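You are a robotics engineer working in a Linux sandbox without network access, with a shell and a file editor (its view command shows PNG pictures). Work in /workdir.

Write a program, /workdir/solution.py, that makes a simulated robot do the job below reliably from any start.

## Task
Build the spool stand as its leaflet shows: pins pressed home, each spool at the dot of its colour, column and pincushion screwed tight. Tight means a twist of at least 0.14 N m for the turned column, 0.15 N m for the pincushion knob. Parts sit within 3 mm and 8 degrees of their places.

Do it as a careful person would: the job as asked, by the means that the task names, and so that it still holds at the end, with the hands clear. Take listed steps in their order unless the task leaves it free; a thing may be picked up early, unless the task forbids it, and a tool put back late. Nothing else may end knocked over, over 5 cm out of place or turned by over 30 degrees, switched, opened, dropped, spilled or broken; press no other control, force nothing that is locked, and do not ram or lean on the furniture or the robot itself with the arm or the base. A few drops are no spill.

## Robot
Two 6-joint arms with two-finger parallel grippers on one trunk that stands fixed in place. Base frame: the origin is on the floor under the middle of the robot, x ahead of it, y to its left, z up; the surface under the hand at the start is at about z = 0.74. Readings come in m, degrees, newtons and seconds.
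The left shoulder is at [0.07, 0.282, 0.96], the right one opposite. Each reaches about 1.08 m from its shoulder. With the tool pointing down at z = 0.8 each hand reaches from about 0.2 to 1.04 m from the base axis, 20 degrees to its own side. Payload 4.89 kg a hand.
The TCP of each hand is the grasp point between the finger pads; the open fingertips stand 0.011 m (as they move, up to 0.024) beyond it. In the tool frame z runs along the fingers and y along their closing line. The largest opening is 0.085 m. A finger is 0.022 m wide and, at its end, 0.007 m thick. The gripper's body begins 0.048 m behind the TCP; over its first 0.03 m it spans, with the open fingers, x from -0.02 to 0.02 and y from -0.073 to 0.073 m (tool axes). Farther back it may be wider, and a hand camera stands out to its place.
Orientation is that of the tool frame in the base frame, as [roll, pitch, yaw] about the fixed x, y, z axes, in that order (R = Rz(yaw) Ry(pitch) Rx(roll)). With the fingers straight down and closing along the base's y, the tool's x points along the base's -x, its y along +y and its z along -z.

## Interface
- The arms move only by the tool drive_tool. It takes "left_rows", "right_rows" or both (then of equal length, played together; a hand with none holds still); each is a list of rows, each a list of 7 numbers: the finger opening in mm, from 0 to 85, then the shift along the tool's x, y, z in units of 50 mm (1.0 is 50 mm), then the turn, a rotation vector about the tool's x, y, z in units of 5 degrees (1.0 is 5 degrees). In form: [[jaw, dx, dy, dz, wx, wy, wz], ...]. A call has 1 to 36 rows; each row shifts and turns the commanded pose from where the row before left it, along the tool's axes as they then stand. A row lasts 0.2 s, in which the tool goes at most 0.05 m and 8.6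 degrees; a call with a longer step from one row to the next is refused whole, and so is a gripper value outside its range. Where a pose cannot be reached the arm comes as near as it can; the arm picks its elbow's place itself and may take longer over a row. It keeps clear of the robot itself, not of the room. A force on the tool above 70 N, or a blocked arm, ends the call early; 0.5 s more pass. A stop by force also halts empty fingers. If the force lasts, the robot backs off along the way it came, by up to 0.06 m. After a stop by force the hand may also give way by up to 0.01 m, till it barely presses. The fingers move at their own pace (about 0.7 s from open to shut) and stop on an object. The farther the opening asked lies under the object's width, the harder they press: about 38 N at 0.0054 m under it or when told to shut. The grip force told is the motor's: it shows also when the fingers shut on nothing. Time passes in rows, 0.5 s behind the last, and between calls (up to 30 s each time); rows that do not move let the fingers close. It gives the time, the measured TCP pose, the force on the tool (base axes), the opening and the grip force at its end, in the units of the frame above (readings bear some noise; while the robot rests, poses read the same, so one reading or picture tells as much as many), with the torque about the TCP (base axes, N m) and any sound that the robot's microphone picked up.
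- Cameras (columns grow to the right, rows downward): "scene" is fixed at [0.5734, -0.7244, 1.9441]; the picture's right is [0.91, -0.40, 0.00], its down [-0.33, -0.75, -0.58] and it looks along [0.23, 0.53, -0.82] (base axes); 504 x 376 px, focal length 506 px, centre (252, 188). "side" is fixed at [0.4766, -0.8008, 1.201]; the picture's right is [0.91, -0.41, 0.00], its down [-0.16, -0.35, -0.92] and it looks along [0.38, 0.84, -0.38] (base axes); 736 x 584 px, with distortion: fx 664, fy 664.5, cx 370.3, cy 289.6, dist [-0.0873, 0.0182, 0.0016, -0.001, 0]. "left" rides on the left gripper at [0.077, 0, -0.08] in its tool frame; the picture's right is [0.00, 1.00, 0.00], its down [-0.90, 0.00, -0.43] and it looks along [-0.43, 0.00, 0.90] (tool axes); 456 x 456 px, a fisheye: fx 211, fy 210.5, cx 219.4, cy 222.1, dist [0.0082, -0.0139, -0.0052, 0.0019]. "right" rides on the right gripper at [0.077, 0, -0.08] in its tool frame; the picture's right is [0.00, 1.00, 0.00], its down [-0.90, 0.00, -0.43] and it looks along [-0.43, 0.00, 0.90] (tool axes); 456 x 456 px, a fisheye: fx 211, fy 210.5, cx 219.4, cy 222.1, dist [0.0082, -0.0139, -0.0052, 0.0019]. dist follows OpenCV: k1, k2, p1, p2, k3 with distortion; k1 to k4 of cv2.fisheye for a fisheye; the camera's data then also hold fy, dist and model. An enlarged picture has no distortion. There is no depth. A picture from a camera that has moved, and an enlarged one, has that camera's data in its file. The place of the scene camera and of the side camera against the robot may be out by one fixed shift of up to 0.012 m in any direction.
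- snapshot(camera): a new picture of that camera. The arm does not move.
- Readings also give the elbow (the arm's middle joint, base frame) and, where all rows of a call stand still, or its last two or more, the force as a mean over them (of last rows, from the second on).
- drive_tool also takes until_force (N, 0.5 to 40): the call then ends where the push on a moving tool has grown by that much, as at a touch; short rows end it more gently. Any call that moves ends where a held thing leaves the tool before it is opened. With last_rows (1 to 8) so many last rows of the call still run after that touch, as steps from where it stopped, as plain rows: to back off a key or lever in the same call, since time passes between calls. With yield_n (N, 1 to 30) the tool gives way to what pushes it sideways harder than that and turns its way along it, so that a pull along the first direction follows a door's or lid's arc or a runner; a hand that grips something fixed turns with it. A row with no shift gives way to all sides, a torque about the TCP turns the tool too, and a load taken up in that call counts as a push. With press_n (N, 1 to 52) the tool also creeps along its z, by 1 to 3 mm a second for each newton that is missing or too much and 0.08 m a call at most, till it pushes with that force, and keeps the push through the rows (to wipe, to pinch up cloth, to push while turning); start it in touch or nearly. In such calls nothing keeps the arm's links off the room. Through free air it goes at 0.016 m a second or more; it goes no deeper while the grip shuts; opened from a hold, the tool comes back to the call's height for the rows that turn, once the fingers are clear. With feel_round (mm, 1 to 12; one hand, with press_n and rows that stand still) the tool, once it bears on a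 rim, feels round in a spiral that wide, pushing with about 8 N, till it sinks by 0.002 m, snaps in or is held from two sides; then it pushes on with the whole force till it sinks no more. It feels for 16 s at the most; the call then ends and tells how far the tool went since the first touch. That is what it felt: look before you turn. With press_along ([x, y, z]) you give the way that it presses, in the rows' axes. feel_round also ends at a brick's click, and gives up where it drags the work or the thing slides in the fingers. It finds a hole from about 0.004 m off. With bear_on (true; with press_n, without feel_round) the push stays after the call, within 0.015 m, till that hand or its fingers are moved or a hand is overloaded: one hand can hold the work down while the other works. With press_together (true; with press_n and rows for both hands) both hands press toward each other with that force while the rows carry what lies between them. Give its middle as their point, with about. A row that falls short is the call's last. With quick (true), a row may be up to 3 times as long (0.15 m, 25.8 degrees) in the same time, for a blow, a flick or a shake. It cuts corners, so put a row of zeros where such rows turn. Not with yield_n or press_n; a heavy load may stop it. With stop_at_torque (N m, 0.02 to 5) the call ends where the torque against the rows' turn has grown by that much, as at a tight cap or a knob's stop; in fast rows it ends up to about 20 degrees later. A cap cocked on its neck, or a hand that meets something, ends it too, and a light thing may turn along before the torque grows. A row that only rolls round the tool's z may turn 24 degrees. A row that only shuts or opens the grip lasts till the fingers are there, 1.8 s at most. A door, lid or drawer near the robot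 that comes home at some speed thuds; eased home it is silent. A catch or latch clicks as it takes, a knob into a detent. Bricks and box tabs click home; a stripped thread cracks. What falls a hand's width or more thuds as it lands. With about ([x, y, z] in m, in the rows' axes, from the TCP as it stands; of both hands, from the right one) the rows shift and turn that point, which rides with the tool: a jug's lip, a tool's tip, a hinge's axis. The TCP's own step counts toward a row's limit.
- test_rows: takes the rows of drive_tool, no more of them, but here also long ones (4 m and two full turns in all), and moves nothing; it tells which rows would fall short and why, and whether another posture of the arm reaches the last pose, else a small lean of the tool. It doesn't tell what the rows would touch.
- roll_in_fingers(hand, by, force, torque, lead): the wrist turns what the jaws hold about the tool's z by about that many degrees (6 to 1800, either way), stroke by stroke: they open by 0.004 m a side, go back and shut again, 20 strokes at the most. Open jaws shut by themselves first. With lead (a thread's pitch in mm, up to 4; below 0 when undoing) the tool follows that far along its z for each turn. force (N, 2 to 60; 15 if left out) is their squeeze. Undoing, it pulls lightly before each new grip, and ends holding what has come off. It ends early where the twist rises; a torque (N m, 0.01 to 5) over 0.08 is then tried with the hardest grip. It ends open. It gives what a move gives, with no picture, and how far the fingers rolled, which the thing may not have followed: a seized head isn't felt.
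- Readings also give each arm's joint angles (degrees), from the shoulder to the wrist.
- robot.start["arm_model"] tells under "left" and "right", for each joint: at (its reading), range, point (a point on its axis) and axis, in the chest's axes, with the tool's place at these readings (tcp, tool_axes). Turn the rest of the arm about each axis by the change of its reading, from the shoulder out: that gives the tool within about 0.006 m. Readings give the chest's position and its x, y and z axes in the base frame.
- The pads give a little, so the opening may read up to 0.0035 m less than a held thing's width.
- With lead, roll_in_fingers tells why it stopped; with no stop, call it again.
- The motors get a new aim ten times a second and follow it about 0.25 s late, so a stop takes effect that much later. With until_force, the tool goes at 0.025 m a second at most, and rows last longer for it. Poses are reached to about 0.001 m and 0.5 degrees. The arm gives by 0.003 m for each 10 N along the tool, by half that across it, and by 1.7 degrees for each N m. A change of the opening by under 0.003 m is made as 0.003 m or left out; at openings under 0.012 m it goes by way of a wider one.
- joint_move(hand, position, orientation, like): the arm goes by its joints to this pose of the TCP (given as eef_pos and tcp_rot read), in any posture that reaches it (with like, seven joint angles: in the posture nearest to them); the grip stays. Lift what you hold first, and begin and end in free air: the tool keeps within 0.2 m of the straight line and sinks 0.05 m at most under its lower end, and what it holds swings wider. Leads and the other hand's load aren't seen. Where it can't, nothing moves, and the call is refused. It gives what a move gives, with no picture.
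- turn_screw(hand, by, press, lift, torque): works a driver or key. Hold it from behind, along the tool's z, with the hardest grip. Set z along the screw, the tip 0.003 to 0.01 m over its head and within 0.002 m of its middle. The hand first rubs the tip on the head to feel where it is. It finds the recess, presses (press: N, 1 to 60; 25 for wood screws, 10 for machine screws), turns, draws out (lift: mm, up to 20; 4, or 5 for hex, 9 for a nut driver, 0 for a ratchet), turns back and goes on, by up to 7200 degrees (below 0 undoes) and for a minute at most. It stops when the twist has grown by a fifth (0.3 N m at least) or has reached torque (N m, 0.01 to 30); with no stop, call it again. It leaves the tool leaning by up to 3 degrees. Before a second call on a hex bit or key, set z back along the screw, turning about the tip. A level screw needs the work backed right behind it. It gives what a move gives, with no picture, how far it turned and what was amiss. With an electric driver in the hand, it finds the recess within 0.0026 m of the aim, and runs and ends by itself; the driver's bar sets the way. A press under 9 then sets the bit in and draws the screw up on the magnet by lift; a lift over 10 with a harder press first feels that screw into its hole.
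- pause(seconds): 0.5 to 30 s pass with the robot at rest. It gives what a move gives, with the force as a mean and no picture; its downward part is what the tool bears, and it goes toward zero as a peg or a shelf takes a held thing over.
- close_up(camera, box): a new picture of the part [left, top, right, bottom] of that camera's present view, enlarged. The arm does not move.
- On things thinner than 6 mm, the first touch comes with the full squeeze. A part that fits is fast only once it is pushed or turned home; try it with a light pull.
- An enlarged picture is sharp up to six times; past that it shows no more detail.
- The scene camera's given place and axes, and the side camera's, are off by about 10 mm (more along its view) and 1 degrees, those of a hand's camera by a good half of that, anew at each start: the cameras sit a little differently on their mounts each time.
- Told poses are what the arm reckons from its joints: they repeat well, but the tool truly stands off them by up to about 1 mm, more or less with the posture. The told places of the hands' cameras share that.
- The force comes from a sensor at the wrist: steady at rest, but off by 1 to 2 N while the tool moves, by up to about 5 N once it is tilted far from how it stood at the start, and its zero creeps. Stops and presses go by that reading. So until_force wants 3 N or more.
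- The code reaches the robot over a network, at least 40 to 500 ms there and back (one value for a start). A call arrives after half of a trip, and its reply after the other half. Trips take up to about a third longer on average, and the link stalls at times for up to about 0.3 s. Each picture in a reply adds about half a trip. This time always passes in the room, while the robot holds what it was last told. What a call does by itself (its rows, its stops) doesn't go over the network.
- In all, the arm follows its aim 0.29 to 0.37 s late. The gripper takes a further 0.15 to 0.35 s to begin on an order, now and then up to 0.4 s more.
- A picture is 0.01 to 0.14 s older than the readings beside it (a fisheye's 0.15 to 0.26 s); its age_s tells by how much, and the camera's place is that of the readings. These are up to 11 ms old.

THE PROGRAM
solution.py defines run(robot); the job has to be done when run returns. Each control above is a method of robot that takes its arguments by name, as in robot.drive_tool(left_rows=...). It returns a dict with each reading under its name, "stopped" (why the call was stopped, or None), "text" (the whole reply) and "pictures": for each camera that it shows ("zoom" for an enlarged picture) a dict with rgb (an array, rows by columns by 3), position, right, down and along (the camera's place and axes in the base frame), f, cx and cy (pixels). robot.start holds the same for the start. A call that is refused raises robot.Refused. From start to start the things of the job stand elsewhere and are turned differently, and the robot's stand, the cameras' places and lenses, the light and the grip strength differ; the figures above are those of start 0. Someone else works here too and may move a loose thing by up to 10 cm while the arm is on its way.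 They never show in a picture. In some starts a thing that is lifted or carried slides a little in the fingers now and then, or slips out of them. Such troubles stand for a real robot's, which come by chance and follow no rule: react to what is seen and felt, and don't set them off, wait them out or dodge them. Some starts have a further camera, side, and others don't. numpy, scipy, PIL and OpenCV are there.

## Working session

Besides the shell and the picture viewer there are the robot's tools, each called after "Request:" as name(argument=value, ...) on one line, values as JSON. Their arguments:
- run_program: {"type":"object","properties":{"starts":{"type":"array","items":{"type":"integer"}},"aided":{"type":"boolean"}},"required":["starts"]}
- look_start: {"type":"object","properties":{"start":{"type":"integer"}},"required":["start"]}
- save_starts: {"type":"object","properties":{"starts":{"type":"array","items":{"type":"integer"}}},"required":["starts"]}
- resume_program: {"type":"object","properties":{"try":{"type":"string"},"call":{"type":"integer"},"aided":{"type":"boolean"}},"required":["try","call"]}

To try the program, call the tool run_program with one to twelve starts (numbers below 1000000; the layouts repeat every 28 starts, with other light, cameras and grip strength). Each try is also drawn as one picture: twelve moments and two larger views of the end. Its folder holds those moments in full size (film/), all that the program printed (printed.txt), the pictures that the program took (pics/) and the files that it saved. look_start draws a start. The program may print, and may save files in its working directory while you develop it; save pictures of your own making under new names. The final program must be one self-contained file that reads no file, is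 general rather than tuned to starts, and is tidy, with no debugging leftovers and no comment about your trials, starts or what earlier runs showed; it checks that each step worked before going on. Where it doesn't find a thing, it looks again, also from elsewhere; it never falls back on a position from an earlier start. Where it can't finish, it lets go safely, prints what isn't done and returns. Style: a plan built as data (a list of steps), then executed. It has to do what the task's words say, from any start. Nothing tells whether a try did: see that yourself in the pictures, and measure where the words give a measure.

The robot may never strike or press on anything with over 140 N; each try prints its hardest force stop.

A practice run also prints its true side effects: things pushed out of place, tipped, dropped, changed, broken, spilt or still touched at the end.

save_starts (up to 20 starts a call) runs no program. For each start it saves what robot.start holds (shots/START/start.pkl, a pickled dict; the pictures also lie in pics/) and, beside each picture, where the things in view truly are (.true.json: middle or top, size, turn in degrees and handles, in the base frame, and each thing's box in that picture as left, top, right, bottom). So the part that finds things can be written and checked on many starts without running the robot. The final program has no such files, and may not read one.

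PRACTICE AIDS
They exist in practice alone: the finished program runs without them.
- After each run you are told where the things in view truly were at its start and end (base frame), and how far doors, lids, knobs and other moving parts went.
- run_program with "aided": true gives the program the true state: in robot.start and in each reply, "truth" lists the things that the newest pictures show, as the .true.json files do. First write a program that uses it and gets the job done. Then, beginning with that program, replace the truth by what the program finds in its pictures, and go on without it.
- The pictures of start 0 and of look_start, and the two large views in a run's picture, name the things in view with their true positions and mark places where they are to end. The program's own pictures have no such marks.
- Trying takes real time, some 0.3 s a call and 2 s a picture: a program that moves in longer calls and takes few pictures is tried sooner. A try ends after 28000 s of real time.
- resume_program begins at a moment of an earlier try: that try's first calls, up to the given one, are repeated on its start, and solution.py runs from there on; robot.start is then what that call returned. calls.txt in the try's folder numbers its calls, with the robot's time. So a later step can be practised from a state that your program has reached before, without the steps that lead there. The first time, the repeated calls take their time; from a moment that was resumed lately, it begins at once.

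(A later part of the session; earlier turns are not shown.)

View /workdir/tmp/m.jpg

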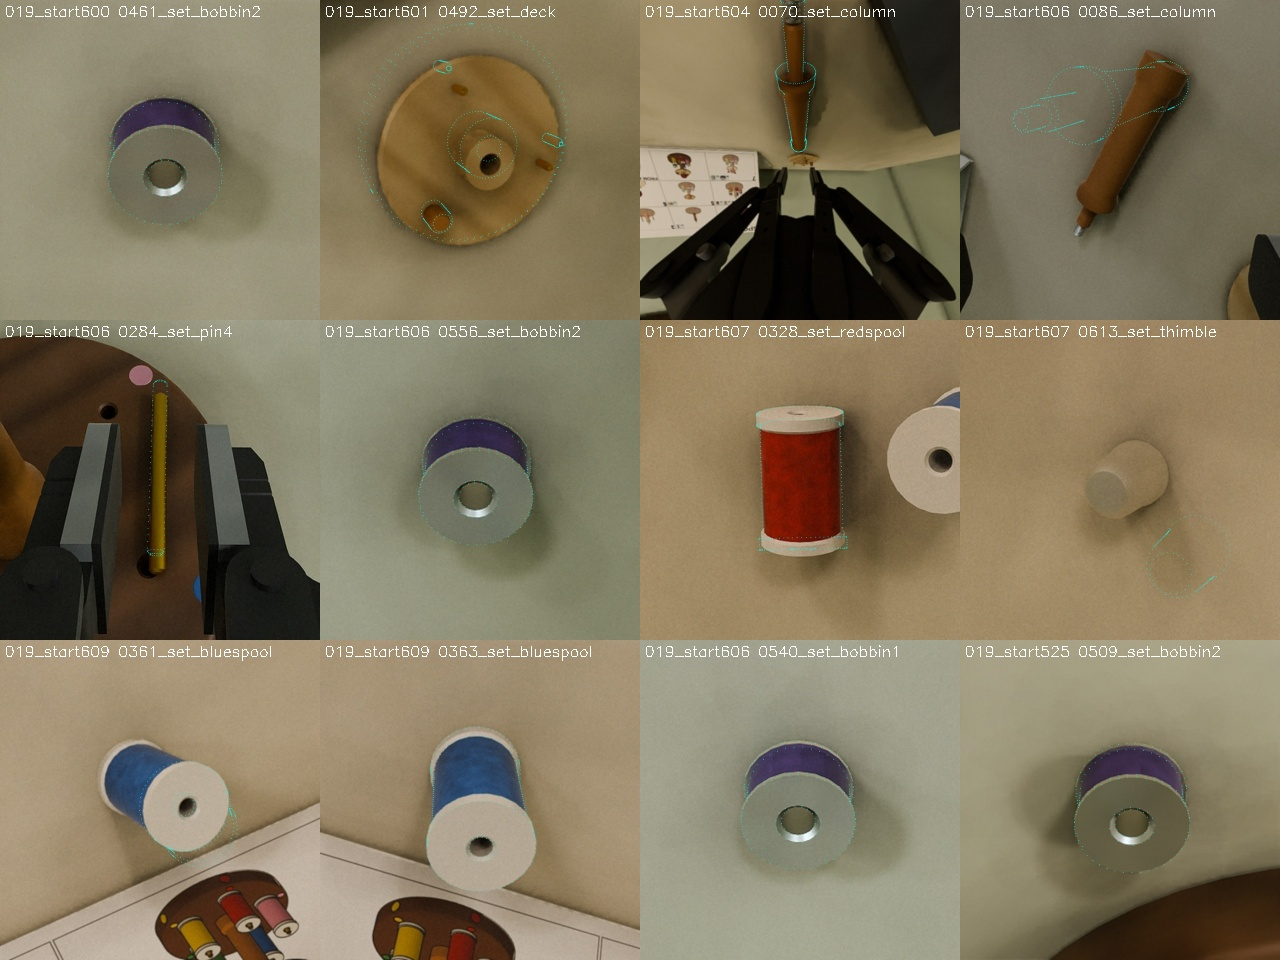

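```bash
cd /workdir && wc -l src/*.py && cat src/p1_geometry.py
```

```text
   142 src/devlog.py
   474 src/p1_geometry.py
   341 src/p2_vision.py
   211 src/p3_hand.py
   230 src/p4_bench.py
   596 src/p5_job.py
  1994 total
"""Builds the spool stand of the leaflet.

Every part is a solid model that is fitted to the edges in the hand cameras' pictures: on the
table before it is taken, in the fingers before it is put in, and in its place afterwards.
Lengths are in metres and angles in radians, except in the tables of shapes (mm) and where a
name says otherwise. A pose is a 4 x 4 matrix; a part's origin is the middle of its foot.
"""
import itertools
import math
from dataclasses import dataclass, replace

import cv2
import numpy as np
from scipy.optimize import least_squares
from scipy.spatial import cKDTree
from scipy.spatial.transform import Rotation

MM = 0.001
DEG = math.pi / 180
UP = np.array([0.0, 0.0, 1.0])
TABLE = 0.74


class Trouble(Exception):
    """An attempt did not work; it may be tried again after a fresh look."""


# ---------------------------------------------------------------- poses

def shift(x=0.0, y=0.0, z=0.0):
    pose = np.eye(4)
    pose[:3, 3] = x, y, z
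    return pose


def turn(x=0.0, y=0.0, z=0.0):
    pose = np.eye(4)
    pose[:3, :3] = cv2.Rodrigues(np.array([x, y, z], float))[0]
    return pose


def frame(axes, origin):
    pose = shift(*origin)
    pose[:3, :3] = axes
    return pose


def inverse(pose):
    return frame(pose[:3, :3].T, -pose[:3, :3].T @ pose[:3, 3])


def carry(pose, points):
    return np.asarray(points) @ pose[:3, :3].T + pose[:3, 3]


def rotation_between(a, b):
    """The rotation vector from pose a to pose b, in a's axes."""
    return Rotation.from_matrix(a[:3, :3].T @ b[:3, :3]).as_rotvec()


def distance(a, b):
    return float(np.linalg.norm(a[:3, 3] - b[:3, 3]))


def blend(a, b, share):
    pose = a @ turn(*(share * rotation_between(a, b)))
    pose[:3, 3] = a[:3, 3] + share * (b[:3, 3] - a[:3, 3])
    return pose


def raised(pose, height):
    return shift(z=height) @ pose


def swung(pose, axle, angles):
    """A pose as it is turned by each of the angles about the upright through another."""
    axis = shift(*axle[:3, 3])
    return [axis @ turn(z=angle) @ inverse(axis) @ pose for angle in angles]


def tipped(pose):
    """By how many degrees a thing's axis leans from upright."""
    return round(math.degrees(math.acos(np.clip(pose[2, 2], -1, 1))))


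def askew(pose):
    """Whether a thing neither stands nor lies, but is propped up or rests on a curved face."""
    return 3 < tipped(pose) % 90 < 87


def heading(vector):
    return math.atan2(vector[1], vector[0])


def wrapped(angle):
    return (angle + math.pi) % (2 * math.pi) - math.pi


def unit(vectors):
    return vectors / (np.linalg.norm(vectors, axis=-1, keepdims=True) + 1e-12)


def circle(count):
    angles = (np.arange(count) + 0.5) * 2 * math.pi / count
    return np.stack([np.cos(angles), np.sin(angles), 0 * angles], axis=1)


def hand_axes(azimuth, tilt):
    """Tool axes with the camera toward the azimuth; a tilt above zero raises the camera."""
    return turn(z=azimuth) @ turn(y=-tilt) @ turn(x=math.pi)


# ---------------------------------------------------------------- the arms

SHOULDER = np.array([0.06, 0.42, 0.96])
UPPER_ARM, FOREARM, WRIST_ASIDE, WRIST_AHEAD, WRIST_TO_TCP = 0.425, 0.392, 0.134, 0.100, 0.242


def shoulder(side):
    return SHOULDER * [1, side, 1]


def arm_plane(pan):
    return np.array([math.cos(pan), math.sin(pan), 0.0]), np.array([-math.sin(pan), math.cos(pan), 0.0])


def elbow_angles(out, up):
    """The upper arm's and the forearm's angles from upright that reach so far out and up."""
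    bend = math.acos(min(1.0, (out ** 2 + up ** 2 - UPPER_ARM ** 2 - FOREARM ** 2) / (2 * UPPER_ARM * FOREARM)))
    upper = math.atan2(out, up) - math.atan2(FOREARM * math.sin(bend), UPPER_ARM + FOREARM * math.cos(bend))
    return upper, upper + bend


def arm_span(joints):
    """How far out and up the upper arm and the forearm reach together."""
    return [UPPER_ARM, FOREARM] @ np.column_stack([np.sin(joints[1:3]), np.cos(joints[1:3])])


def posture(side, tool):
    """The joints for a pose: pan, upper arm, forearm and wrist link from upright, sideways lean and roll."""
    x, y, z = tool[:3, :3].T
    wrist = tool[:3, 3] - WRIST_TO_TCP * z - shoulder(side)
    pan = heading(wrist) + side * math.asin(min(1.0, WRIST_ASIDE / math.hypot(wrist[0], wrist[1])))
    ahead, across = arm_plane(pan)
    pitch = math.atan2(z @ ahead, -z[2])
    link = ahead * math.cos(pitch) + UP * math.sin(pitch)
    knuckle = wrist - WRIST_AHEAD * link
    return np.array([pan, *elbow_angles(knuckle @ ahead, knuckle[2]), pitch,
                     math.asin(np.clip(z @ across, -1, 1)), math.atan2(y @ -link, x @ -link)])


def joints_for(side, tool, spare=5 * MM):
    """The posture for a pose, or None where the arm has not so much reach to spare."""
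    joints = posture(side, tool)
    fore, pitch, lean, roll = joints[2:] / DEG
    span = arm_span(joints)
    fits = (span[0] > 0.12 and 0.3 < np.linalg.norm(span) < UPPER_ARM + FOREARM - spare - 0.01 * MM
            and abs(lean) < 62 and abs(pitch) < 80 and abs(roll) < 176 - spare / MM and fore + pitch > 40)
    return joints if fits else None


def lifted(joints, height):
    """The posture with the tool so much higher; at full stretch the tool also comes nearer."""
    span = arm_span(joints)
    longest, up = max(np.linalg.norm(span), UPPER_ARM + FOREARM - 5 * MM), span[1] + height
    out = min(span[0], math.sqrt(max(longest ** 2 - up ** 2, 0.0)))
    return np.array([joints[0], *elbow_angles(out, up), *joints[3:]])


def arm_at(side, joints):
    """The tool's pose, and the arm's links as (start, end, radius)."""
    pan, upper, fore, pitch, lean, roll = joints
    ahead, across = arm_plane(pan)
    inward = -side * across
    elbow = shoulder(side) + UPPER_ARM * (ahead * math.sin(upper) + UP * math.cos(upper))
    knuckle = elbow + FOREARM * (ahead * math.sin(fore) + UP * math.cos(fore))
    link = ahead * math.cos(pitch) + UP * math.sin(pitch)
    wrist = knuckle + WRIST_ASIDE * inward + WRIST_AHEAD * link
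    z = math.cos(lean) * (ahead * math.sin(pitch) - UP * math.cos(pitch)) + math.sin(lean) * across
    axes = np.column_stack([-link, np.cross(link, z), z])
    tool = frame(axes, wrist + WRIST_TO_TCP * z) @ turn(z=-roll)
    links = [(shoulder(side) + 0.138 * inward, elbow + 0.138 * inward, 0.07),
             (elbow, knuckle, 0.055),
             (knuckle - 0.02 * inward, knuckle + WRIST_ASIDE * inward, 0.05),
             (wrist - (WRIST_AHEAD + 0.02) * link, wrist, 0.05),
             (wrist - 0.02 * z, wrist + 0.085 * z, 0.047)]
    return tool, links


# ---------------------------------------------------------------- the gripper

PAD_HALF_WIDTH = 11 * MM
WIDEST = 85 * MM


def fingertip(gap):
    """How far the fingertips stand beyond the TCP at this opening."""
    return 24.2 * MM - 57.15 * MM + math.sqrt((57.15 * MM) ** 2 - (gap / 2 - 5.3 * MM) ** 2)


def gripper_boxes(gap):
    """The gripper as boxes in the tool frame: (box, low or high corner, xyz)."""
    y, tip = gap / 2 / MM, fingertip(gap) / MM
    finger = [((-11, y, tip - 38), (11, y + 7, tip)),
              ((-8, y + 7, tip - 40), (8, y + 13, tip - 6)),
              ((-20, y, -50), (20, y + 22, tip - 38)),
              ((-15, y + 20, -50), (15, y + 31, tip - 44))]
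    other = [((a[0], -b[1], a[2]), (b[0], -a[1], b[2])) for a, b in finger]
    wide = max(58, y + 31)
    body = [((-20, -wide, -100), (20, wide, -48)),
            ((-37, -37, -160), (37, 37, -99)),
            ((-55, -18, -126), (-20, 18, -83)),
            ((30, -8, -130), (72, 8, -98)),
            ((64, -15, -118), (102, 15, -78))]
    return np.array(finger + other + body) * MM


# ---------------------------------------------------------------- solids

class Turned:
    """A solid of revolution about z.

    outline holds (z, radius, colour from there up); rings are the circles (z, radius) that
    show as edges; bore holds (z, radius) of a hole; face is the colour of the top.
    """

    def __init__(self, outline, rings, bore=((0, 0),), face=None, place=np.eye(4)):
        self.z, self.r = np.array([row[:2] for row in outline], float).T * MM
        self.colours = [row[2] if len(row) > 2 else None for row in outline]
        facets = np.vstack([[0, -1], np.column_stack([np.diff(self.z), -np.diff(self.r)]), [0, 1]])
        self.creases = [(z * MM, r * MM, None) for z, r in rings] + [
            (z, r, facets[k:k + 2]) for k, (z, r) in enumerate(zip(self.z, self.r))
            if all(math.dist(ring, (z / MM, r / MM)) > 0.6 for ring in rings)]
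        self.bore = np.array(bore, float).T * MM
        self.face, self.place = face, place
        self.middle = np.array([0, 0, (self.z[0] + self.z[-1]) / 2])
        self.radius = math.hypot(self.r.max(), (self.z[-1] - self.z[0]) / 2)

    def holds(self, points, skin=0.25 * MM):
        r, z = np.hypot(points[..., 0], points[..., 1]), points[..., 2]
        hole = np.interp(z, *self.bore)
        return ((z > self.z[0] + skin) & (z < self.z[-1] - skin)
                & (r < np.interp(z, self.z, self.r) - skin) & ((r > hole + skin) | (hole == 0)))

    def edges(self, eye):
        """Points on the rings and on the silhouette as seen from the eye, with their tangents."""
        points, tangents = [np.zeros((0, 3))], [np.zeros((0, 3))]
        for z, r, facets in self.creases:
            spokes = circle(int(np.clip(r / MM * 4, 16, 80)))
            if facets is not None:
                facing = np.column_stack([spokes @ eye - r, np.full(len(spokes), eye[2] - z)]) @ facets.T
                spokes = spokes[facing[:, 0] * facing[:, 1] < 0]
            points.append(spokes * r + UP * z)
            tangents.append(np.cross(UP, spokes))
        for z0, z1, r0, r1 in zip(self.z, self.z[1:], self.r, self.r[1:]):
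            if z1 - z0 < 0.5 * MM:
                continue
            count = int(np.clip((z1 - z0) / (0.8 * MM), 1, 30))
            z = z0 + (np.arange(count) + 0.5) / count * (z1 - z0)
            r, slope = np.interp(z, self.z, self.r), (r1 - r0) / (z1 - z0)
            grazing = (r + slope * (eye[2] - z)) / max(math.hypot(eye[0], eye[1]), 1e-6)
            z, r, grazing = (a[np.abs(grazing) < 1] for a in (z, r, grazing))
            for sign in (1, -1):
                angle = heading(eye) + sign * np.arccos(grazing)
                spokes = np.stack([np.cos(angle), np.sin(angle), 0 * angle], axis=1)
                points.append(spokes * r[:, None] + UP * z[:, None])
                tangents.append(unit(np.cross(spokes - UP * slope, eye - points[-1])))
        return np.concatenate(points), np.concatenate(tangents)

    def surface(self, step):
        """Patches of the surface as (points, normals, colour)."""
        profile = list(zip(self.z, self.r)) + [(self.z[-1], self.bore[1, -1])]
        for (z0, r0), (z1, r1), colour in zip(profile, profile[1:], self.colours[:-1] + [self.face]):
            length = math.hypot(z1 - z0, r1 - r0)
            count = max(1, round(length / step))
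            for share in (np.arange(count) + 0.5) / count if length > 0 else ():
                r = r0 + share * (r1 - r0)
                spokes = circle(max(8, int(2 * math.pi * r / step)))
                yield (spokes * r + UP * (z0 + share * (z1 - z0)),
                       (spokes * (z1 - z0) + UP * (r0 - r1)) / length, colour)

    def corners(self, step):
        return np.concatenate([circle(max(8, int(2 * math.pi * r / step))) * r + UP * z
                               for z, r in zip(self.z, self.r)])


class Block:
    """A box between two corners, in the frame place."""

    def __init__(self, low, high, colour=None, place=np.eye(4)):
        self.low, self.high = np.array(low) * MM, np.array(high) * MM
        self.colour, self.place = colour, place
        self.middle = (self.low + self.high) / 2
        self.radius = np.linalg.norm(self.high - self.low) / 2

    def holds(self, points, skin=0.25 * MM):
        return ((points > self.low + skin) & (points < self.high - skin)).all(axis=-1)

    def lattice(self, step, flat):
        """Points all over the box, with each axis in flat held at its two ends."""
        ticks = [np.array([a, b]) if axis in flat else
                 a + (b - a) * (np.arange(n := max(1, round((b - a) / step))) + 0.5) / n
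                 for axis, (a, b) in enumerate(zip(self.low, self.high))]
        return np.stack(np.meshgrid(*ticks), axis=-1).reshape(-1, 3)

    def edges(self, eye):
        lines = [self.lattice(self.radius / 25, {0, 1, 2} - {axis}) for axis in range(3)]
        return np.concatenate(lines), np.repeat(np.eye(3), [len(line) for line in lines], axis=0)

    def surface(self, step):
        for axis in range(3):
            points = self.lattice(step, {axis})
            yield points, np.sign(points - self.middle) * np.eye(3)[axis], self.colour

    def corners(self, step):
        return np.concatenate([self.lattice(step, {0, 1, 2} - {axis}) for axis in range(3)])


class Shape:
    """The solids of one kind of thing.

    leans are the angles (degrees from upright) at which it may rest, each looked for in the headings.
    A keyed shape is round but for its marks; bulk is a solid that counts for collisions but is not
    looked at. Turned end for end about the height waist, a shape looks much the same, but for the
    tip that stands out of its trunk.
    """

    def __init__(self, solids, leans=(0,), headings=(0,), keyed=False, bulk=(), waist=None):
        self.solids, self.keyed, self.bulk, self.waist = solids, keyed, solids + list(bulk), waist
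        self.middle = carry(solids[0].place, solids[0].middle)
        step = min(15 * MM, 4 * MM + max(solid.radius for solid in self.bulk) / 22)
        self.cloud = np.concatenate([carry(solid.place, points) for solid in self.bulk for points in
                                     [solid.corners(step)] + [patch[0] for patch in solid.surface(step)]])
        self.height = self.cloud[:, 2].max()
        self.radius = np.hypot(self.cloud[:, 0], self.cloud[:, 1]).max()
        self.extent = np.linalg.norm(self.cloud - self.middle, axis=1).max()
        self.grain = np.clip(self.extent / 28, 0.7 * MM, 3.5 * MM)
        shoulder_height = 2 * waist if waist else self.height / MM
        self.trunk = [Turned([(0, self.radius / MM), (shoulder_height, self.radius / MM)], [])]
        self.tip = np.outer(np.arange(shoulder_height + 5, self.height / MM - 14, 2), UP) * MM
        self.round = isinstance(solids[-1], Turned)
        self.rests = [[turn(z=degrees * DEG) @ self.rolled(shift(*-self.middle[:2]), 0, lean)
                       for degrees in ((0,) if self.round and lean % 180 == 0 else headings)] for lean in leans]
        patches = [(carry(solid.place, points), normals @ solid.place[:3, :3].T, colour)
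                   for solid in solids for points, normals, colour in solid.surface(solid.radius / 6) if colour]
        self.paint = {colour: tuple(np.concatenate([patch[k] for patch in patches if patch[2] == colour])
                                    for k in (0, 1))
                      for colour in dict.fromkeys(patch[2] for patch in patches)}

    def rolled(self, pose, x, y):
        """A pose tipped by so many degrees about the level axes, and resting on the same top."""
        pivot = shift(*carry(pose, self.middle))
        other = pivot @ turn(x * DEG, y * DEG) @ inverse(pivot) @ pose
        return raised(other, carry(pose, self.cloud)[:, 2].min() - carry(other, self.cloud)[:, 2].min())

    def variants(self, pose):
        """The poses whose outline is much like that of this one."""
        if askew(pose):
            return [self.rolled(pose, x, y) for x, y in itertools.product(range(-32, 33, 8), repeat=2)]
        return [pose @ turn(z=degrees * DEG) for degrees in range(0, 360, 5) if self.keyed]

    def freedom(self, pose):
        """How far a fit may shift and turn the shape where it rests in this pose."""
        if askew(pose):
            return np.array([5 * MM, 5 * MM, 1 * MM, 8 * DEG, 8 * DEG, 8 * DEG])
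        has_heading = self.keyed or not self.round or abs(pose[2, 2]) < 0.7
        return np.array([5 * MM, 5 * MM, 0.5 * MM, 0, 0, 5 * DEG * has_heading])

    def readings(self, pose):
        """A pose, and the one that may be mistaken for it."""
        if self.waist is None or abs(pose[2, 2]) > 0.7:
            return [pose]
        return [pose, pose @ shift(z=2 * self.waist * MM) @ turn(x=math.pi)]


def around(radius, degrees, height=0.0):
    return turn(z=degrees * DEG) @ shift(radius * MM, 0, height * MM)


def reel(colour, radius, core, flange, height, bore, face, leans):
    return Shape([Turned(
        [(0, radius), (flange, radius), (flange + 0.01, core, colour), (height - flange - 0.01, core),
         (height - flange, radius), (height, radius)],
        [(0, radius), (flange + 0.1, core), (height - flange, radius), (height, radius), (height, bore + 1),
         (height - 1, bore)],
        bore=[(0, bore + 1), (1, bore), (height - 1, bore), (height, bore + 1)], face=face)], leans, range(0, 360, 20))


# The x axis of the base points at its red dot, that of the deck at its thimble post.
DOT_DEGREES = {"red": 0, "yellow": 72, "green": 144, "blue": 216, "pink": 288}

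BASE = Shape(
    [Turned([(0, 83.3, "walnut"), (22.4, 83.3), (24, 82)], [(0.5, 83.3), (22.4, 83.3)], face="walnut"),
     Turned([(24, 3.95), (36, 3.95), (37, 3)], [(37, 3)])]
    + [Turned([(24, 5.25), (24.1, 5.25)], [(24.1, 5.25)], face=colour, place=around(75.9, degrees))
       for colour, degrees in DOT_DEGREES.items()], keyed=True)
COLUMN = Shape([Turned(
    [(0, 15.8, "cherry"), (16, 15.8), (20, 12.9, "cherry"), (104, 12.9), (108, 15.8, "cherry"), (115.5, 15.8),
     (115.51, 5.9, "cherry"), (139.5, 5.9), (140.5, 4.9), (140.51, 3.85), (151.2, 3.85), (152, 3)],
    [(0, 15.8), (115.5, 15.8), (139.5, 5.9), (140.52, 3.85), (152, 3)])], (0, 90), range(0, 360, 12), waist=57.75)
PIN = Shape([Turned([(0, 2), (1, 2.95, "brass"), (69, 2.95, "gold"), (70, 2)], [(1, 2.95), (0, 2), (69, 2.95), (70, 2)],
                    face="gold")], (0, 90), range(0, 180, 6))
DECK = Shape(
    [Turned([(0, 57.8), (5.8, 57.8), (7.8, 55.8, "maple"), (7.81, 15), (25.8, 15)],
            [(5.8, 57.8), (7.8, 55.8), (7.9, 15), (25.8, 15), (25.8, 6.3)], bore=[(0, 6.3)], face="maple"),
     Turned([(7.8, 6, "cherry"), (22, 6), (23.7, 4.5)], [(7.9, 6), (23.7, 4.5)], face="cherry", place=around(43, 0))]
    + [Turned([(7.8, 2.5), (20, 2.5), (22.8, 1.1)], [(7.9, 2.5), (22.8, 1.1)], place=around(43, degrees))
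       for degrees in (120, 240)], keyed=True)
KNOB = Shape([Turned(
    [(0, 4), (0.01, 16, "cherry"), (4.7, 23.85, "cherry"), (17.8, 23.85)]
    + [(17.81 + 19.7 * math.sin(a * DEG), 23.3 * math.cos(a * DEG), "crimson") for a in range(0, 90, 5)],
    [(0, 4.8), (4.7, 23.85), (17.8, 23.85)])], (0, 90, 120, 150, 180), range(0, 360, 20))
SPOOLS = {colour: reel(colour, 15.95, 14.65, 4.1, 49.6, 3.5, "white", (0, 90, 65)) for colour in DOT_DEGREES}
BOBBIN = reel("purple", 10.3, 9.55, 0.9, 11.5, 3.05, None, (0, 90))
THIMBLE = Shape([Turned([(0, 9.95), (3.5, 9.25, "steel"), (18.8, 8.4, "steel"), (22.3, 5.95)],
                        [(0, 9.95), (0, 7), (22.3, 5.95)], face="steel")], (0, 90, 180), range(0, 360, 20))
RACK = Shape([Block((-22, -105, 0), (22, 105, 26), "slate")], headings=range(0, 180, 9))
RACK_SLOTS = [shift(0, y * MM, 6 * MM) for y in (-80, -40, 0, 40, 80)]
LEANING = turn(y=30 * DEG)
LEAFLET = Shape(
    [Turned([(0, 34.5), (0.3, 34.5)], [(0.3, 34.5), (0.3, 23)], bore=[(0, 23)], face="walnut",
            place=LEANING @ shift(0, -136 * MM, 48 * MM) @ turn(y=-90 * DEG)),
     Block((0, -212.5, 0), (1, 212.5, 98), "white", LEANING)],
    headings=range(-30, 31, 4), bulk=[Block((0, -212.5, 98), (3, 212.5, 303), None, LEANING)])


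class Thing:
    """Something on the table, in a hand or in the stand.

    seat is its pose on its host, or in the room if it has none, and None till it has been seen.
    A thing that is fast is pressed or screwed home; one that is upset may lie on its side,
    most likely near where it was lost.
    """

    def __init__(self, name, shape):
        self.name, self.shape = name, shape
        self.host, self.seat, self.fast, self.upset = None, None, False, False
        self.lost_at = np.array([0.75, 0.0, TABLE])

    @property
    def pose(self):
        if self.host is None:
            return self.seat
        return None if self.host.pose is None else self.host.pose @ self.seat

    @property
    def middle(self):
        return carry(self.pose, self.shape.middle)

    @property
    def loose(self):
        return self.host is None or isinstance(self.host, Thing) and self.host.shape is RACK

    @property
    def rests(self):
        """The ways in which it may rest on a flat top."""
        return self.shape.rests[self.shape is PIN:] if self.upset else self.shape.rests[:1]

    def put(self, pose, host=None):
        self.host, self.seat = host, pose if host is None else inverse(host.pose) @ pose

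    def centre_host(self):
        """Draws the host, on whose axle the thing sits, in under it."""
        pose, host = self.pose, self.host
        host.put(shift(*(pose - host.pose)[:2, 3]) @ host.pose)
        self.put(pose, host)

    def lose(self):
        if self.pose is not None:
            self.lost_at = self.middle
        self.host, self.seat, self.fast, self.upset = None, None, False, True

    def rides_on(self, other):
        return self.host is other or isinstance(self.host, Thing) and self.host.rides_on(other)
```

```bash
cd /workdir && cat src/p2_vision.py
```

```text
# ---------------------------------------------------------------- pictures

# Each colour against the table's: its hue (degrees), its saturation and the logarithm of its brightness.
COLOURS = {
    "red": (11, 0.56, -1.0), "yellow": (50, 0.38, -0.4), "green": (101, 0.22, -0.85), "blue": (-140, 0.31, -0.68),
    "pink": (-23, 0.1, -0.22), "purple": (-92, 0.11, -0.9), "crimson": (-2, 0.3, -0.95), "brass": (44, 0.41, -1.5),
    "gold": (44, 0.47, -0.85), "cherry": (33, 0.38, -0.8), "maple": (40, 0.18, -0.4), "walnut": (24, 0.24, -1.08),
    "slate": (-146, 0.065, -0.95), "white": (-135, 0.043, 0.17), "steel": (0, 0.0, -0.1)}
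DIRECTIONS = 8
BLIND = np.float32(0.3)
RAY_SHARES = np.linspace(0.02, 1, 40) ** 1.6


def camera_pose(picture):
    axes = np.column_stack([picture["right"], picture["down"], picture["along"]])
    return frame(Rotation.from_matrix(axes).as_matrix(), picture["position"])


def stitched(tiles, f=800.0):
    """One picture out of enlarged pictures that were taken from the same place."""
    windows = np.array([(np.array([[0, 0], tile["rgb"].shape[1::-1]]) - [tile["cx"], tile["cy"]]) / tile["f"]
                        for tile in tiles])
    centre = -windows[:, 0].min(axis=0) * f
    size = tuple(int(value) for value in windows[:, 1].max(axis=0) * f + centre)
    total = 0
    for tile, window in zip(tiles, windows):
        ramps = [np.minimum(np.arange(n), np.arange(n)[::-1]) for n in tile["rgb"].shape[:2]]
        weight = np.outer(*ramps)[..., None].astype(np.float32)
        scale = f / tile["f"]
        warp = np.column_stack([np.eye(2) * scale, window[0] * f + centre + (scale - 1) / 2])
        total = total + cv2.warpAffine(np.dstack([tile["rgb"] * weight, weight]), warp, size)
    rgb = (total[..., :3] / np.maximum(total[..., 3:], 0.01)).round().astype(np.uint8)
    return dict(tiles[0], rgb=rgb, blank=total[..., 3] == 0, f=f, cx=centre[0], cy=centre[1])


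def bodies_of(solids, pose):
    return [(solid, pose @ solid.place) for solid in solids]


def bulk_of(things):
    return [body for thing in things for body in bodies_of(thing.shape.bulk, thing.pose)]


def unhidden(eye, points, bodies):
    """Which of the points lie behind none of the bodies."""
    rays = unit(eye - points)
    seen = np.ones(len(points), bool)
    for solid, pose in bodies:
        offsets = carry(pose, solid.middle) - points
        along = (offsets * rays).sum(axis=1)
        half = np.sqrt(np.maximum(solid.radius ** 2 - (offsets ** 2).sum(axis=1) + along ** 2, 0))
        near = seen & (half > 0) & (along + half > 0)
        if near.any():
            first = np.maximum(along - half, 0)[near, None]
            steps = first + ((along + half)[near, None] - first) * RAY_SHARES
            samples = points[near, None] + rays[near, None] * steps[..., None]
            seen[near] = ~solid.holds(carry(inverse(pose), samples)).any(axis=1)
    return seen


class View:
    """An enlarged picture of a hand camera, with the fingers as they stood in it."""

    def __init__(self, picture, hand):
        self.hand, self.rgb, self.f = hand, picture["rgb"].astype(np.float32), picture["f"]
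        self.centre = np.array([picture["cx"], picture["cy"]]) - 0.5
        self.size = np.array(self.rgb.shape[1::-1])
        self.told = raised(hand.pose, -hand.height_error) @ hand.mount
        self.fingers = [(Block(low / MM - 1, high / MM + 1), hand.pose) for low, high in gripper_boxes(hand.gap)[:9]]
        self.filled = cv2.dilate(np.float32(picture.get("blank", np.zeros(self.size[::-1]))), np.ones((9, 9))) == 0
        self.smooth = cv2.GaussianBlur(self.rgb, (0, 0), 1.0)

    @property
    def pose(self):
        return raised(self.told, self.hand.height_error) @ self.hand.lens_error

    @property
    def eye(self):
        return self.pose[:3, 3]

    def project(self, points, pose=None):
        local = carry(inverse(self.pose if pose is None else pose), points)
        return local[..., :2] / np.maximum(local[..., 2:], MM) * self.f + self.centre

    def on_level(self, pixel, height):
        """Where the ray through a pixel comes to this height."""
        pose = self.pose
        ray = pose[:3, :3] @ np.append((pixel - self.centre) / self.f, 1)
        return pose[:3, 3] + ray * (height - pose[2, 3]) / ray[2]

    def pixel_size(self, point):
        return carry(inverse(self.pose), point)[2] / self.f

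    def within(self, points):
        pixels = self.project(points)
        inside = ((pixels > 3) & (pixels < self.size - 4)).all(axis=1)
        inside[inside] = self.filled[tuple(pixels[inside].astype(int).T[::-1])]
        return inside

    def median(self, points):
        """The middling colour at these points."""
        return np.median(self.smooth[tuple(self.project(points[self.within(points)]).astype(int).T[::-1])], axis=0)

    def outline(self, bodies, screens=()):
        """Points on the bodies' edges that neither they nor the screens hide, with their normals in the picture."""
        edges = [(pose, *solid.edges(carry(inverse(pose), self.eye))) for solid, pose in bodies]
        points = np.concatenate([carry(pose, points) for pose, points, _ in edges])
        tangents = np.concatenate([tangents @ pose[:3, :3].T for pose, _, tangents in edges])
        seen = unhidden(self.eye, points, [*bodies, *screens])
        points, tangents = points[seen], tangents[seen]
        along = unit(self.project(points + 0.1 * MM * tangents) - self.project(points))
        return points, along[:, ::-1] * [-1, 1]

    def painted(self, shape, pose):
        """For each colour of the shape, the points of it that face the camera."""
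        patches = {}
        for colour, (points, normals) in shape.paint.items():
            points = carry(pose, points)
            points = points[((normals @ pose[:3, :3].T) * unit(self.eye - points)).sum(axis=1) > 0.17]
            points = points[::len(points) // 60 + 1]
            points = points[unhidden(self.eye, points, bodies_of(shape.solids, pose))]
            if len(points) > 3:
                patches[colour] = points
        return patches

    def nearest_edges(self, pixels, normals, reach):
        """How far along each normal the nearest clear edge lies, and its contrast to a pixel."""
        steps = np.arange(-reach, reach + 0.01, 0.25)
        profiles = 0
        for aside in (-2, 0, 2):
            places = (pixels + aside * normals[:, ::-1] * [1, -1])[:, None] + normals[:, None] * steps[:, None]
            profiles = profiles + cv2.remap(self.smooth, places.astype(np.float32), None, cv2.INTER_CUBIC) / 3
        slopes = cv2.GaussianBlur(np.linalg.norm(np.gradient(profiles, 0.25, axis=1), axis=2), (7, 1), 1.5)
        peaks = np.zeros_like(slopes)
        peaks[:, 1:-1] = slopes[:, 1:-1] * ((slopes[:, 1:-1] >= slopes[:, 2:]) & (slopes[:, 1:-1] > slopes[:, :-2]))
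        best = np.argmax(np.sqrt(peaks) * np.exp(-0.5 * (steps / (0.6 * reach)) ** 2), axis=1)
        return steps[best], peaks[np.arange(len(best)), best]

    def covered(self, things):
        """A mask of the pixels that tell nothing new: off the picture, on a finger or on one of the things."""
        mask = (~self.filled).astype(np.uint8)
        for solid, pose in self.fingers + bulk_of(things):
            points = carry(pose, solid.corners(solid.radius / 3))
            if carry(inverse(self.pose), points)[:, 2].min() > 10 * MM:
                cv2.fillConvexPoly(mask, cv2.convexHull(self.project(points).round().astype(np.int32)), 1)
        return cv2.dilate(mask, np.ones((7, 7)), borderType=cv2.BORDER_CONSTANT, borderValue=1)


def edge_maps(rgb):
    """For each direction, how clear and sharp an edge lies across it at each pixel."""
    light = cv2.GaussianBlur(np.log(rgb + 25), (0, 0), 0.9)
    dx, dy = cv2.Sobel(light, -1, 1, 0) / 8, cv2.Sobel(light, -1, 0, 1) / 8
    xx, xy, yy = (dx * dx).mean(axis=2), (dx * dy).mean(axis=2), (dy * dy).mean(axis=2)
    energy = xx + yy + 1e-9
    steep = np.sqrt(energy)
    crest = np.maximum(steep - 0.8 * cv2.GaussianBlur(steep, (0, 0), 2.5), 0) ** 2
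    clear = crest / (crest + 0.004 ** 2)
    return [clear * np.square(np.square((c * c * xx + 2 * c * s * xy + s * s * yy) / energy))
            for c, s in ((math.cos(a), math.sin(a)) for a in np.arange(DIRECTIONS) * math.pi / DIRECTIONS)]


def directions_of(normals):
    """The edge map that each normal belongs to, and weights by which the rarer directions count for more."""
    directions = np.round(np.arctan2(normals[:, 1], normals[:, 0]) / math.pi * DIRECTIONS).astype(int) % DIRECTIONS
    weights = np.bincount(directions)[directions] ** -0.5
    return directions, weights / weights.sum()


def likeness(relative, colour):
    """How near each pixel, taken against the table's colour, is to the colour of that name."""
    hue, saturation, light = COLOURS[colour]
    total = relative.sum(axis=-1) + 1e-3
    phases = np.array([0, 120, 240], np.float32) * DEG - hue * DEG
    apart = (((relative @ np.cos(phases) / total - saturation) / (0.02 + 0.3 * saturation)) ** 2
             + (relative @ np.sin(phases) / total / (0.022 + 0.07 * saturation)) ** 2)
    return np.exp(-0.5 * (apart + ((np.log(total / 3) - light) / (0.25 + 0.3 * abs(light))) ** 2))


def match(view, covered, shape, poses, reach, grain):
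    """Slides a shape over a view, in poses that share their middle; returns the best (score, pose)."""
    middle = carry(poses[0], shape.middle)
    size = view.pixel_size(middle)
    if size * view.f < 60 * MM or (np.abs(view.project(middle) - view.size / 2) > view.size / 2 + reach / size).any():
        return 0.0, poses[0]
    scale = max(1.0, grain / size)
    slack = math.ceil(reach / size / scale)
    half = slack + math.ceil(1.7 * shape.extent / size / scale)
    full = round((2 * half + 1) * scale)
    corner = (view.project(middle) - full / 2).round()
    rgb, blind = (cv2.resize(cv2.warpAffine(image, np.column_stack([np.eye(2), -corner]), (full, full),
                                            borderMode=cv2.BORDER_REPLICATE),
                             (2 * half + 1,) * 2, interpolation=cv2.INTER_AREA) for image in (view.rgb, covered))
    tints = {colour: np.where(blind, BLIND, likeness(rgb / view.hand.table_colour, colour)) for colour in shape.paint}
    chief = next(iter(view.painted(shape, poses[0]) or shape.paint))
    if reach > 35 * MM and cv2.blur(tints[chief], (3, 3)).max() < 0.5:
        return 0.0, poses[0]
    edges = [np.where(blind, BLIND / 3, layer) for layer in edge_maps(rgb)]

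    def cells(points):
        pixels = (view.project(points) - corner + 0.5) * (2 * half + 1) / full
        return np.clip(pixels.astype(int), slack, 2 * half - slack)

    def slid(layers, places, weights):
        return sum(float(weight) * layer[y - slack:y + slack + 1, x - slack:x + slack + 1]
                   for layer, (x, y), weight in zip(layers, places, weights))

    best = 0.0, poses[0]
    for pose in poses:
        points, normals = view.outline(bodies_of(shape.solids, pose))
        if len(points) == 0:
            continue
        spaced = np.unique(cells(points) // 2, axis=0, return_index=True)[1]
        directions, weights = directions_of(normals[spaced])
        scores = slid([edges[k] for k in directions], cells(points[spaced]), weights)
        patches = [slid(itertools.repeat(tints[colour]), cells(spots), itertools.repeat(1 / len(spots)))
                   for colour, spots in view.painted(shape, pose).items()]
        if patches:
            scores = scores ** 0.6 * (patches[0] * np.mean(patches, axis=0)) ** 0.2
        if scores.max() > best[0]:
            offset = (np.array(np.unravel_index(scores.argmax(), scores.shape))[::-1] - slack) * scale
            place = view.on_level(view.project(middle) + offset, middle[2])
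            best = float(scores.max()), shift(*place - middle) @ pose
    return best


def likeliest(view, bodies, others, turns, shifts, odds):
    """The small motion that lays the bodies' outline best on the edges of a view.

    It is one of the turns and then one of the shifts; odds holds the logarithm of each pair's chance.
    """
    scale = max(1.0, 0.55 * MM / view.pixel_size(carry(bodies[0][1], bodies[0][0].middle)))
    layers = np.array(edge_maps(cv2.resize(view.rgb, None, fx=1 / scale, fy=1 / scale, interpolation=cv2.INTER_AREA)))
    scores = np.array(odds)
    for row, turned in zip(scores, turns):
        points, normals = view.outline([(solid, turned @ pose) for solid, pose in bodies], others + view.fingers)
        points, normals = points[view.within(points)], normals[view.within(points)]
        if len(points) >= 12:
            spaced = np.unique(view.project(points) // (3 * scale), axis=0, return_index=True)[1]
            cells = ((view.project(points[spaced] + shifts[:, None]) + 0.5) / scale).astype(int)
            cells = cells.clip(0, np.array(layers.shape[:0:-1]) - 1)
            directions, weights = directions_of(normals[spaced])
            row += 40 * layers[directions, cells[..., 1], cells[..., 0]] @ weights
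    best_turn, best_shift = np.unravel_index(scores.argmax(), scores.shape)
    return shift(*shifts[best_shift]) @ turns[best_turn]


def log_chances(angles, offsets, angle_spread, offset_spreads):
    """For each pair of an angle and an offset, the logarithm of its chance by the normal law."""
    return -0.5 * np.add.outer((angles / angle_spread) ** 2, ((offsets / offset_spreads) ** 2).sum(axis=1))


def refine(view, bodies, others, pivot, spread, reach=6.0):
    """Fits bodies that move as one to the edges of a view.

    spread tells how far they may shift along and turn about the pivot's axes. Returns the motion
    and the share of their outline that then lies on an edge.
    """
    def motion(change):
        return pivot @ shift(*(change * spread)[:3]) @ turn(*(change * spread)[3:]) @ inverse(pivot)

    change, share = np.zeros(6), 0.0
    noise = max(0.5, 0.12 * MM / view.pixel_size(bodies[0][1][:3, 3]))
    for span in np.geomspace(reach, 2.0 + noise, 6).tolist() + [2.0 + noise] * 2:
        moved = motion(change)
        points, normals = view.outline([(solid, moved @ pose) for solid, pose in bodies])
        seen = view.within(points) & unhidden(view.eye, points, others + view.fingers)
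        if seen.sum() < max(12, 0.04 * len(seen)):
            return np.eye(4), 0.0
        points, normals, pixels = points[seen], normals[seen], view.project(points[seen])
        offsets, contrast = view.nearest_edges(pixels, normals, span)
        slopes = np.column_stack([
            ((view.project(carry(motion(change + nudge) @ inverse(moved), points)) - pixels) * normals).sum(axis=1)
            for nudge in 0.01 * np.eye(6)]) / 0.01
        step, trust = np.zeros(6), directions_of(normals)[1] * contrast / (contrast + 4) * 40 / noise ** 2
        for _ in range(5):
            weighted = slopes.T * trust / (1 + ((offsets - slopes @ step) / (span / 3)) ** 2)
            step = np.linalg.solve(weighted @ slopes + np.eye(6), weighted @ offsets - change)
        change = change + step
        share = float(np.mean((np.abs(offsets) < 2 * noise) & (contrast > 1.2)))
    return motion(change), share


# The scores at which a finding counts, and the share of an outline that has to lie on edges.
SURE, LIKELY, FITS = 0.48, 0.38, 0.45


def best_of(findings):
    return max(findings, key=lambda finding: finding[0], default=(0.0, None))


def tip_shows(view, shape, pose):
    """How plainly the thin end of a shape shows where this pose puts it."""
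    tip = carry(pose, shape.tip)
    tip = tip[view.within(tip) & unhidden(view.eye, tip, view.fingers + bodies_of(shape.trunk, pose))]
    return likeness(view.median(tip) / view.hand.table_colour, next(iter(shape.paint))) if len(tip) > 2 else BLIND


def settle(view, covered, thing, pose, reach, others):
    """The exact place of a thing on a level top, near a rough one and whichever way round: (score, pose)."""
    shape, found = thing.shape, []
    for reading in shape.readings(pose):
        _, pose = match(view, covered, shape, [reading], reach, shape.grain)
        if variants := shape.variants(pose):
            _, pose = match(view, covered, shape, variants, 1.5 * shape.grain + 6 * MM * askew(pose), 1.2 * MM)
        middle = carry(pose, shape.middle)
        pose = refine(view, bodies_of(shape.solids, pose), bulk_of(others), shift(*middle), shape.freedom(pose),
                      max(5.0, 2.5 * shape.grain / view.pixel_size(middle)))[0] @ pose
        score, _ = match(view, covered, shape, [pose], 0.0, shape.grain / 1.5)
        found.append((score + 0.5 * tip_shows(view, shape, pose), score, pose))
    return best_of(found)[1:]


def search(views, thing, others, spots, reach):
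    """Looks for a thing in each way of resting round each of the spots; yields the likelier (score, pose).

    A place that a second view bears out scores higher, and a thing that would stand askew lower.
    """
    shape, masks, rough = thing.shape, {view: view.covered(others) for view in views}, []
    for view, rest, spot in itertools.product(views, thing.rests, spots):
        score, pose = match(view, masks[view], shape, [shift(*spot) @ pose for pose in rest], reach, 1.3 * shape.grain)
        if score > BLIND + 0.01:
            rough.append((score, pose, view))
    for _, guess, view in sorted(rough, key=lambda entry: -entry[0])[:5 * len(thing.rests) + 1]:
        score, pose = settle(view, masks[view], thing, guess, 10 * MM + shape.grain, others)
        backing = [match(second, masks[second], shape, [pose], 20 * MM, shape.grain)[0]
                   for second in views if second is not view]
        yield (score + max([0.7 * score] + backing)) / 1.7 - 0.08 * askew(guess), pose


def base_in(view, base):
    """The base's pose as a camera that is not yet calibrated sees it, or None."""
    covered, pose = view.covered([]), base.pose
    for reach in (35 * MM, 8 * MM):
        sight = unit(carry(pose, BASE.middle) - view.eye)
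        _, pose = best_of(match(view, covered, BASE, [shift(*depth * MM * sight) @ pose], reach, 2 * MM)
                          for depth in range(-36, 37, 6))
    score, pose = settle(view, covered, base, pose, 3 * MM, [])
    motion, share = refine(view, bodies_of(BASE.solids, pose), [], pose, np.array([6 * MM] * 3 + [2 * DEG] * 3))
    return motion @ pose if score > LIKELY and share > 0.7 else None
```

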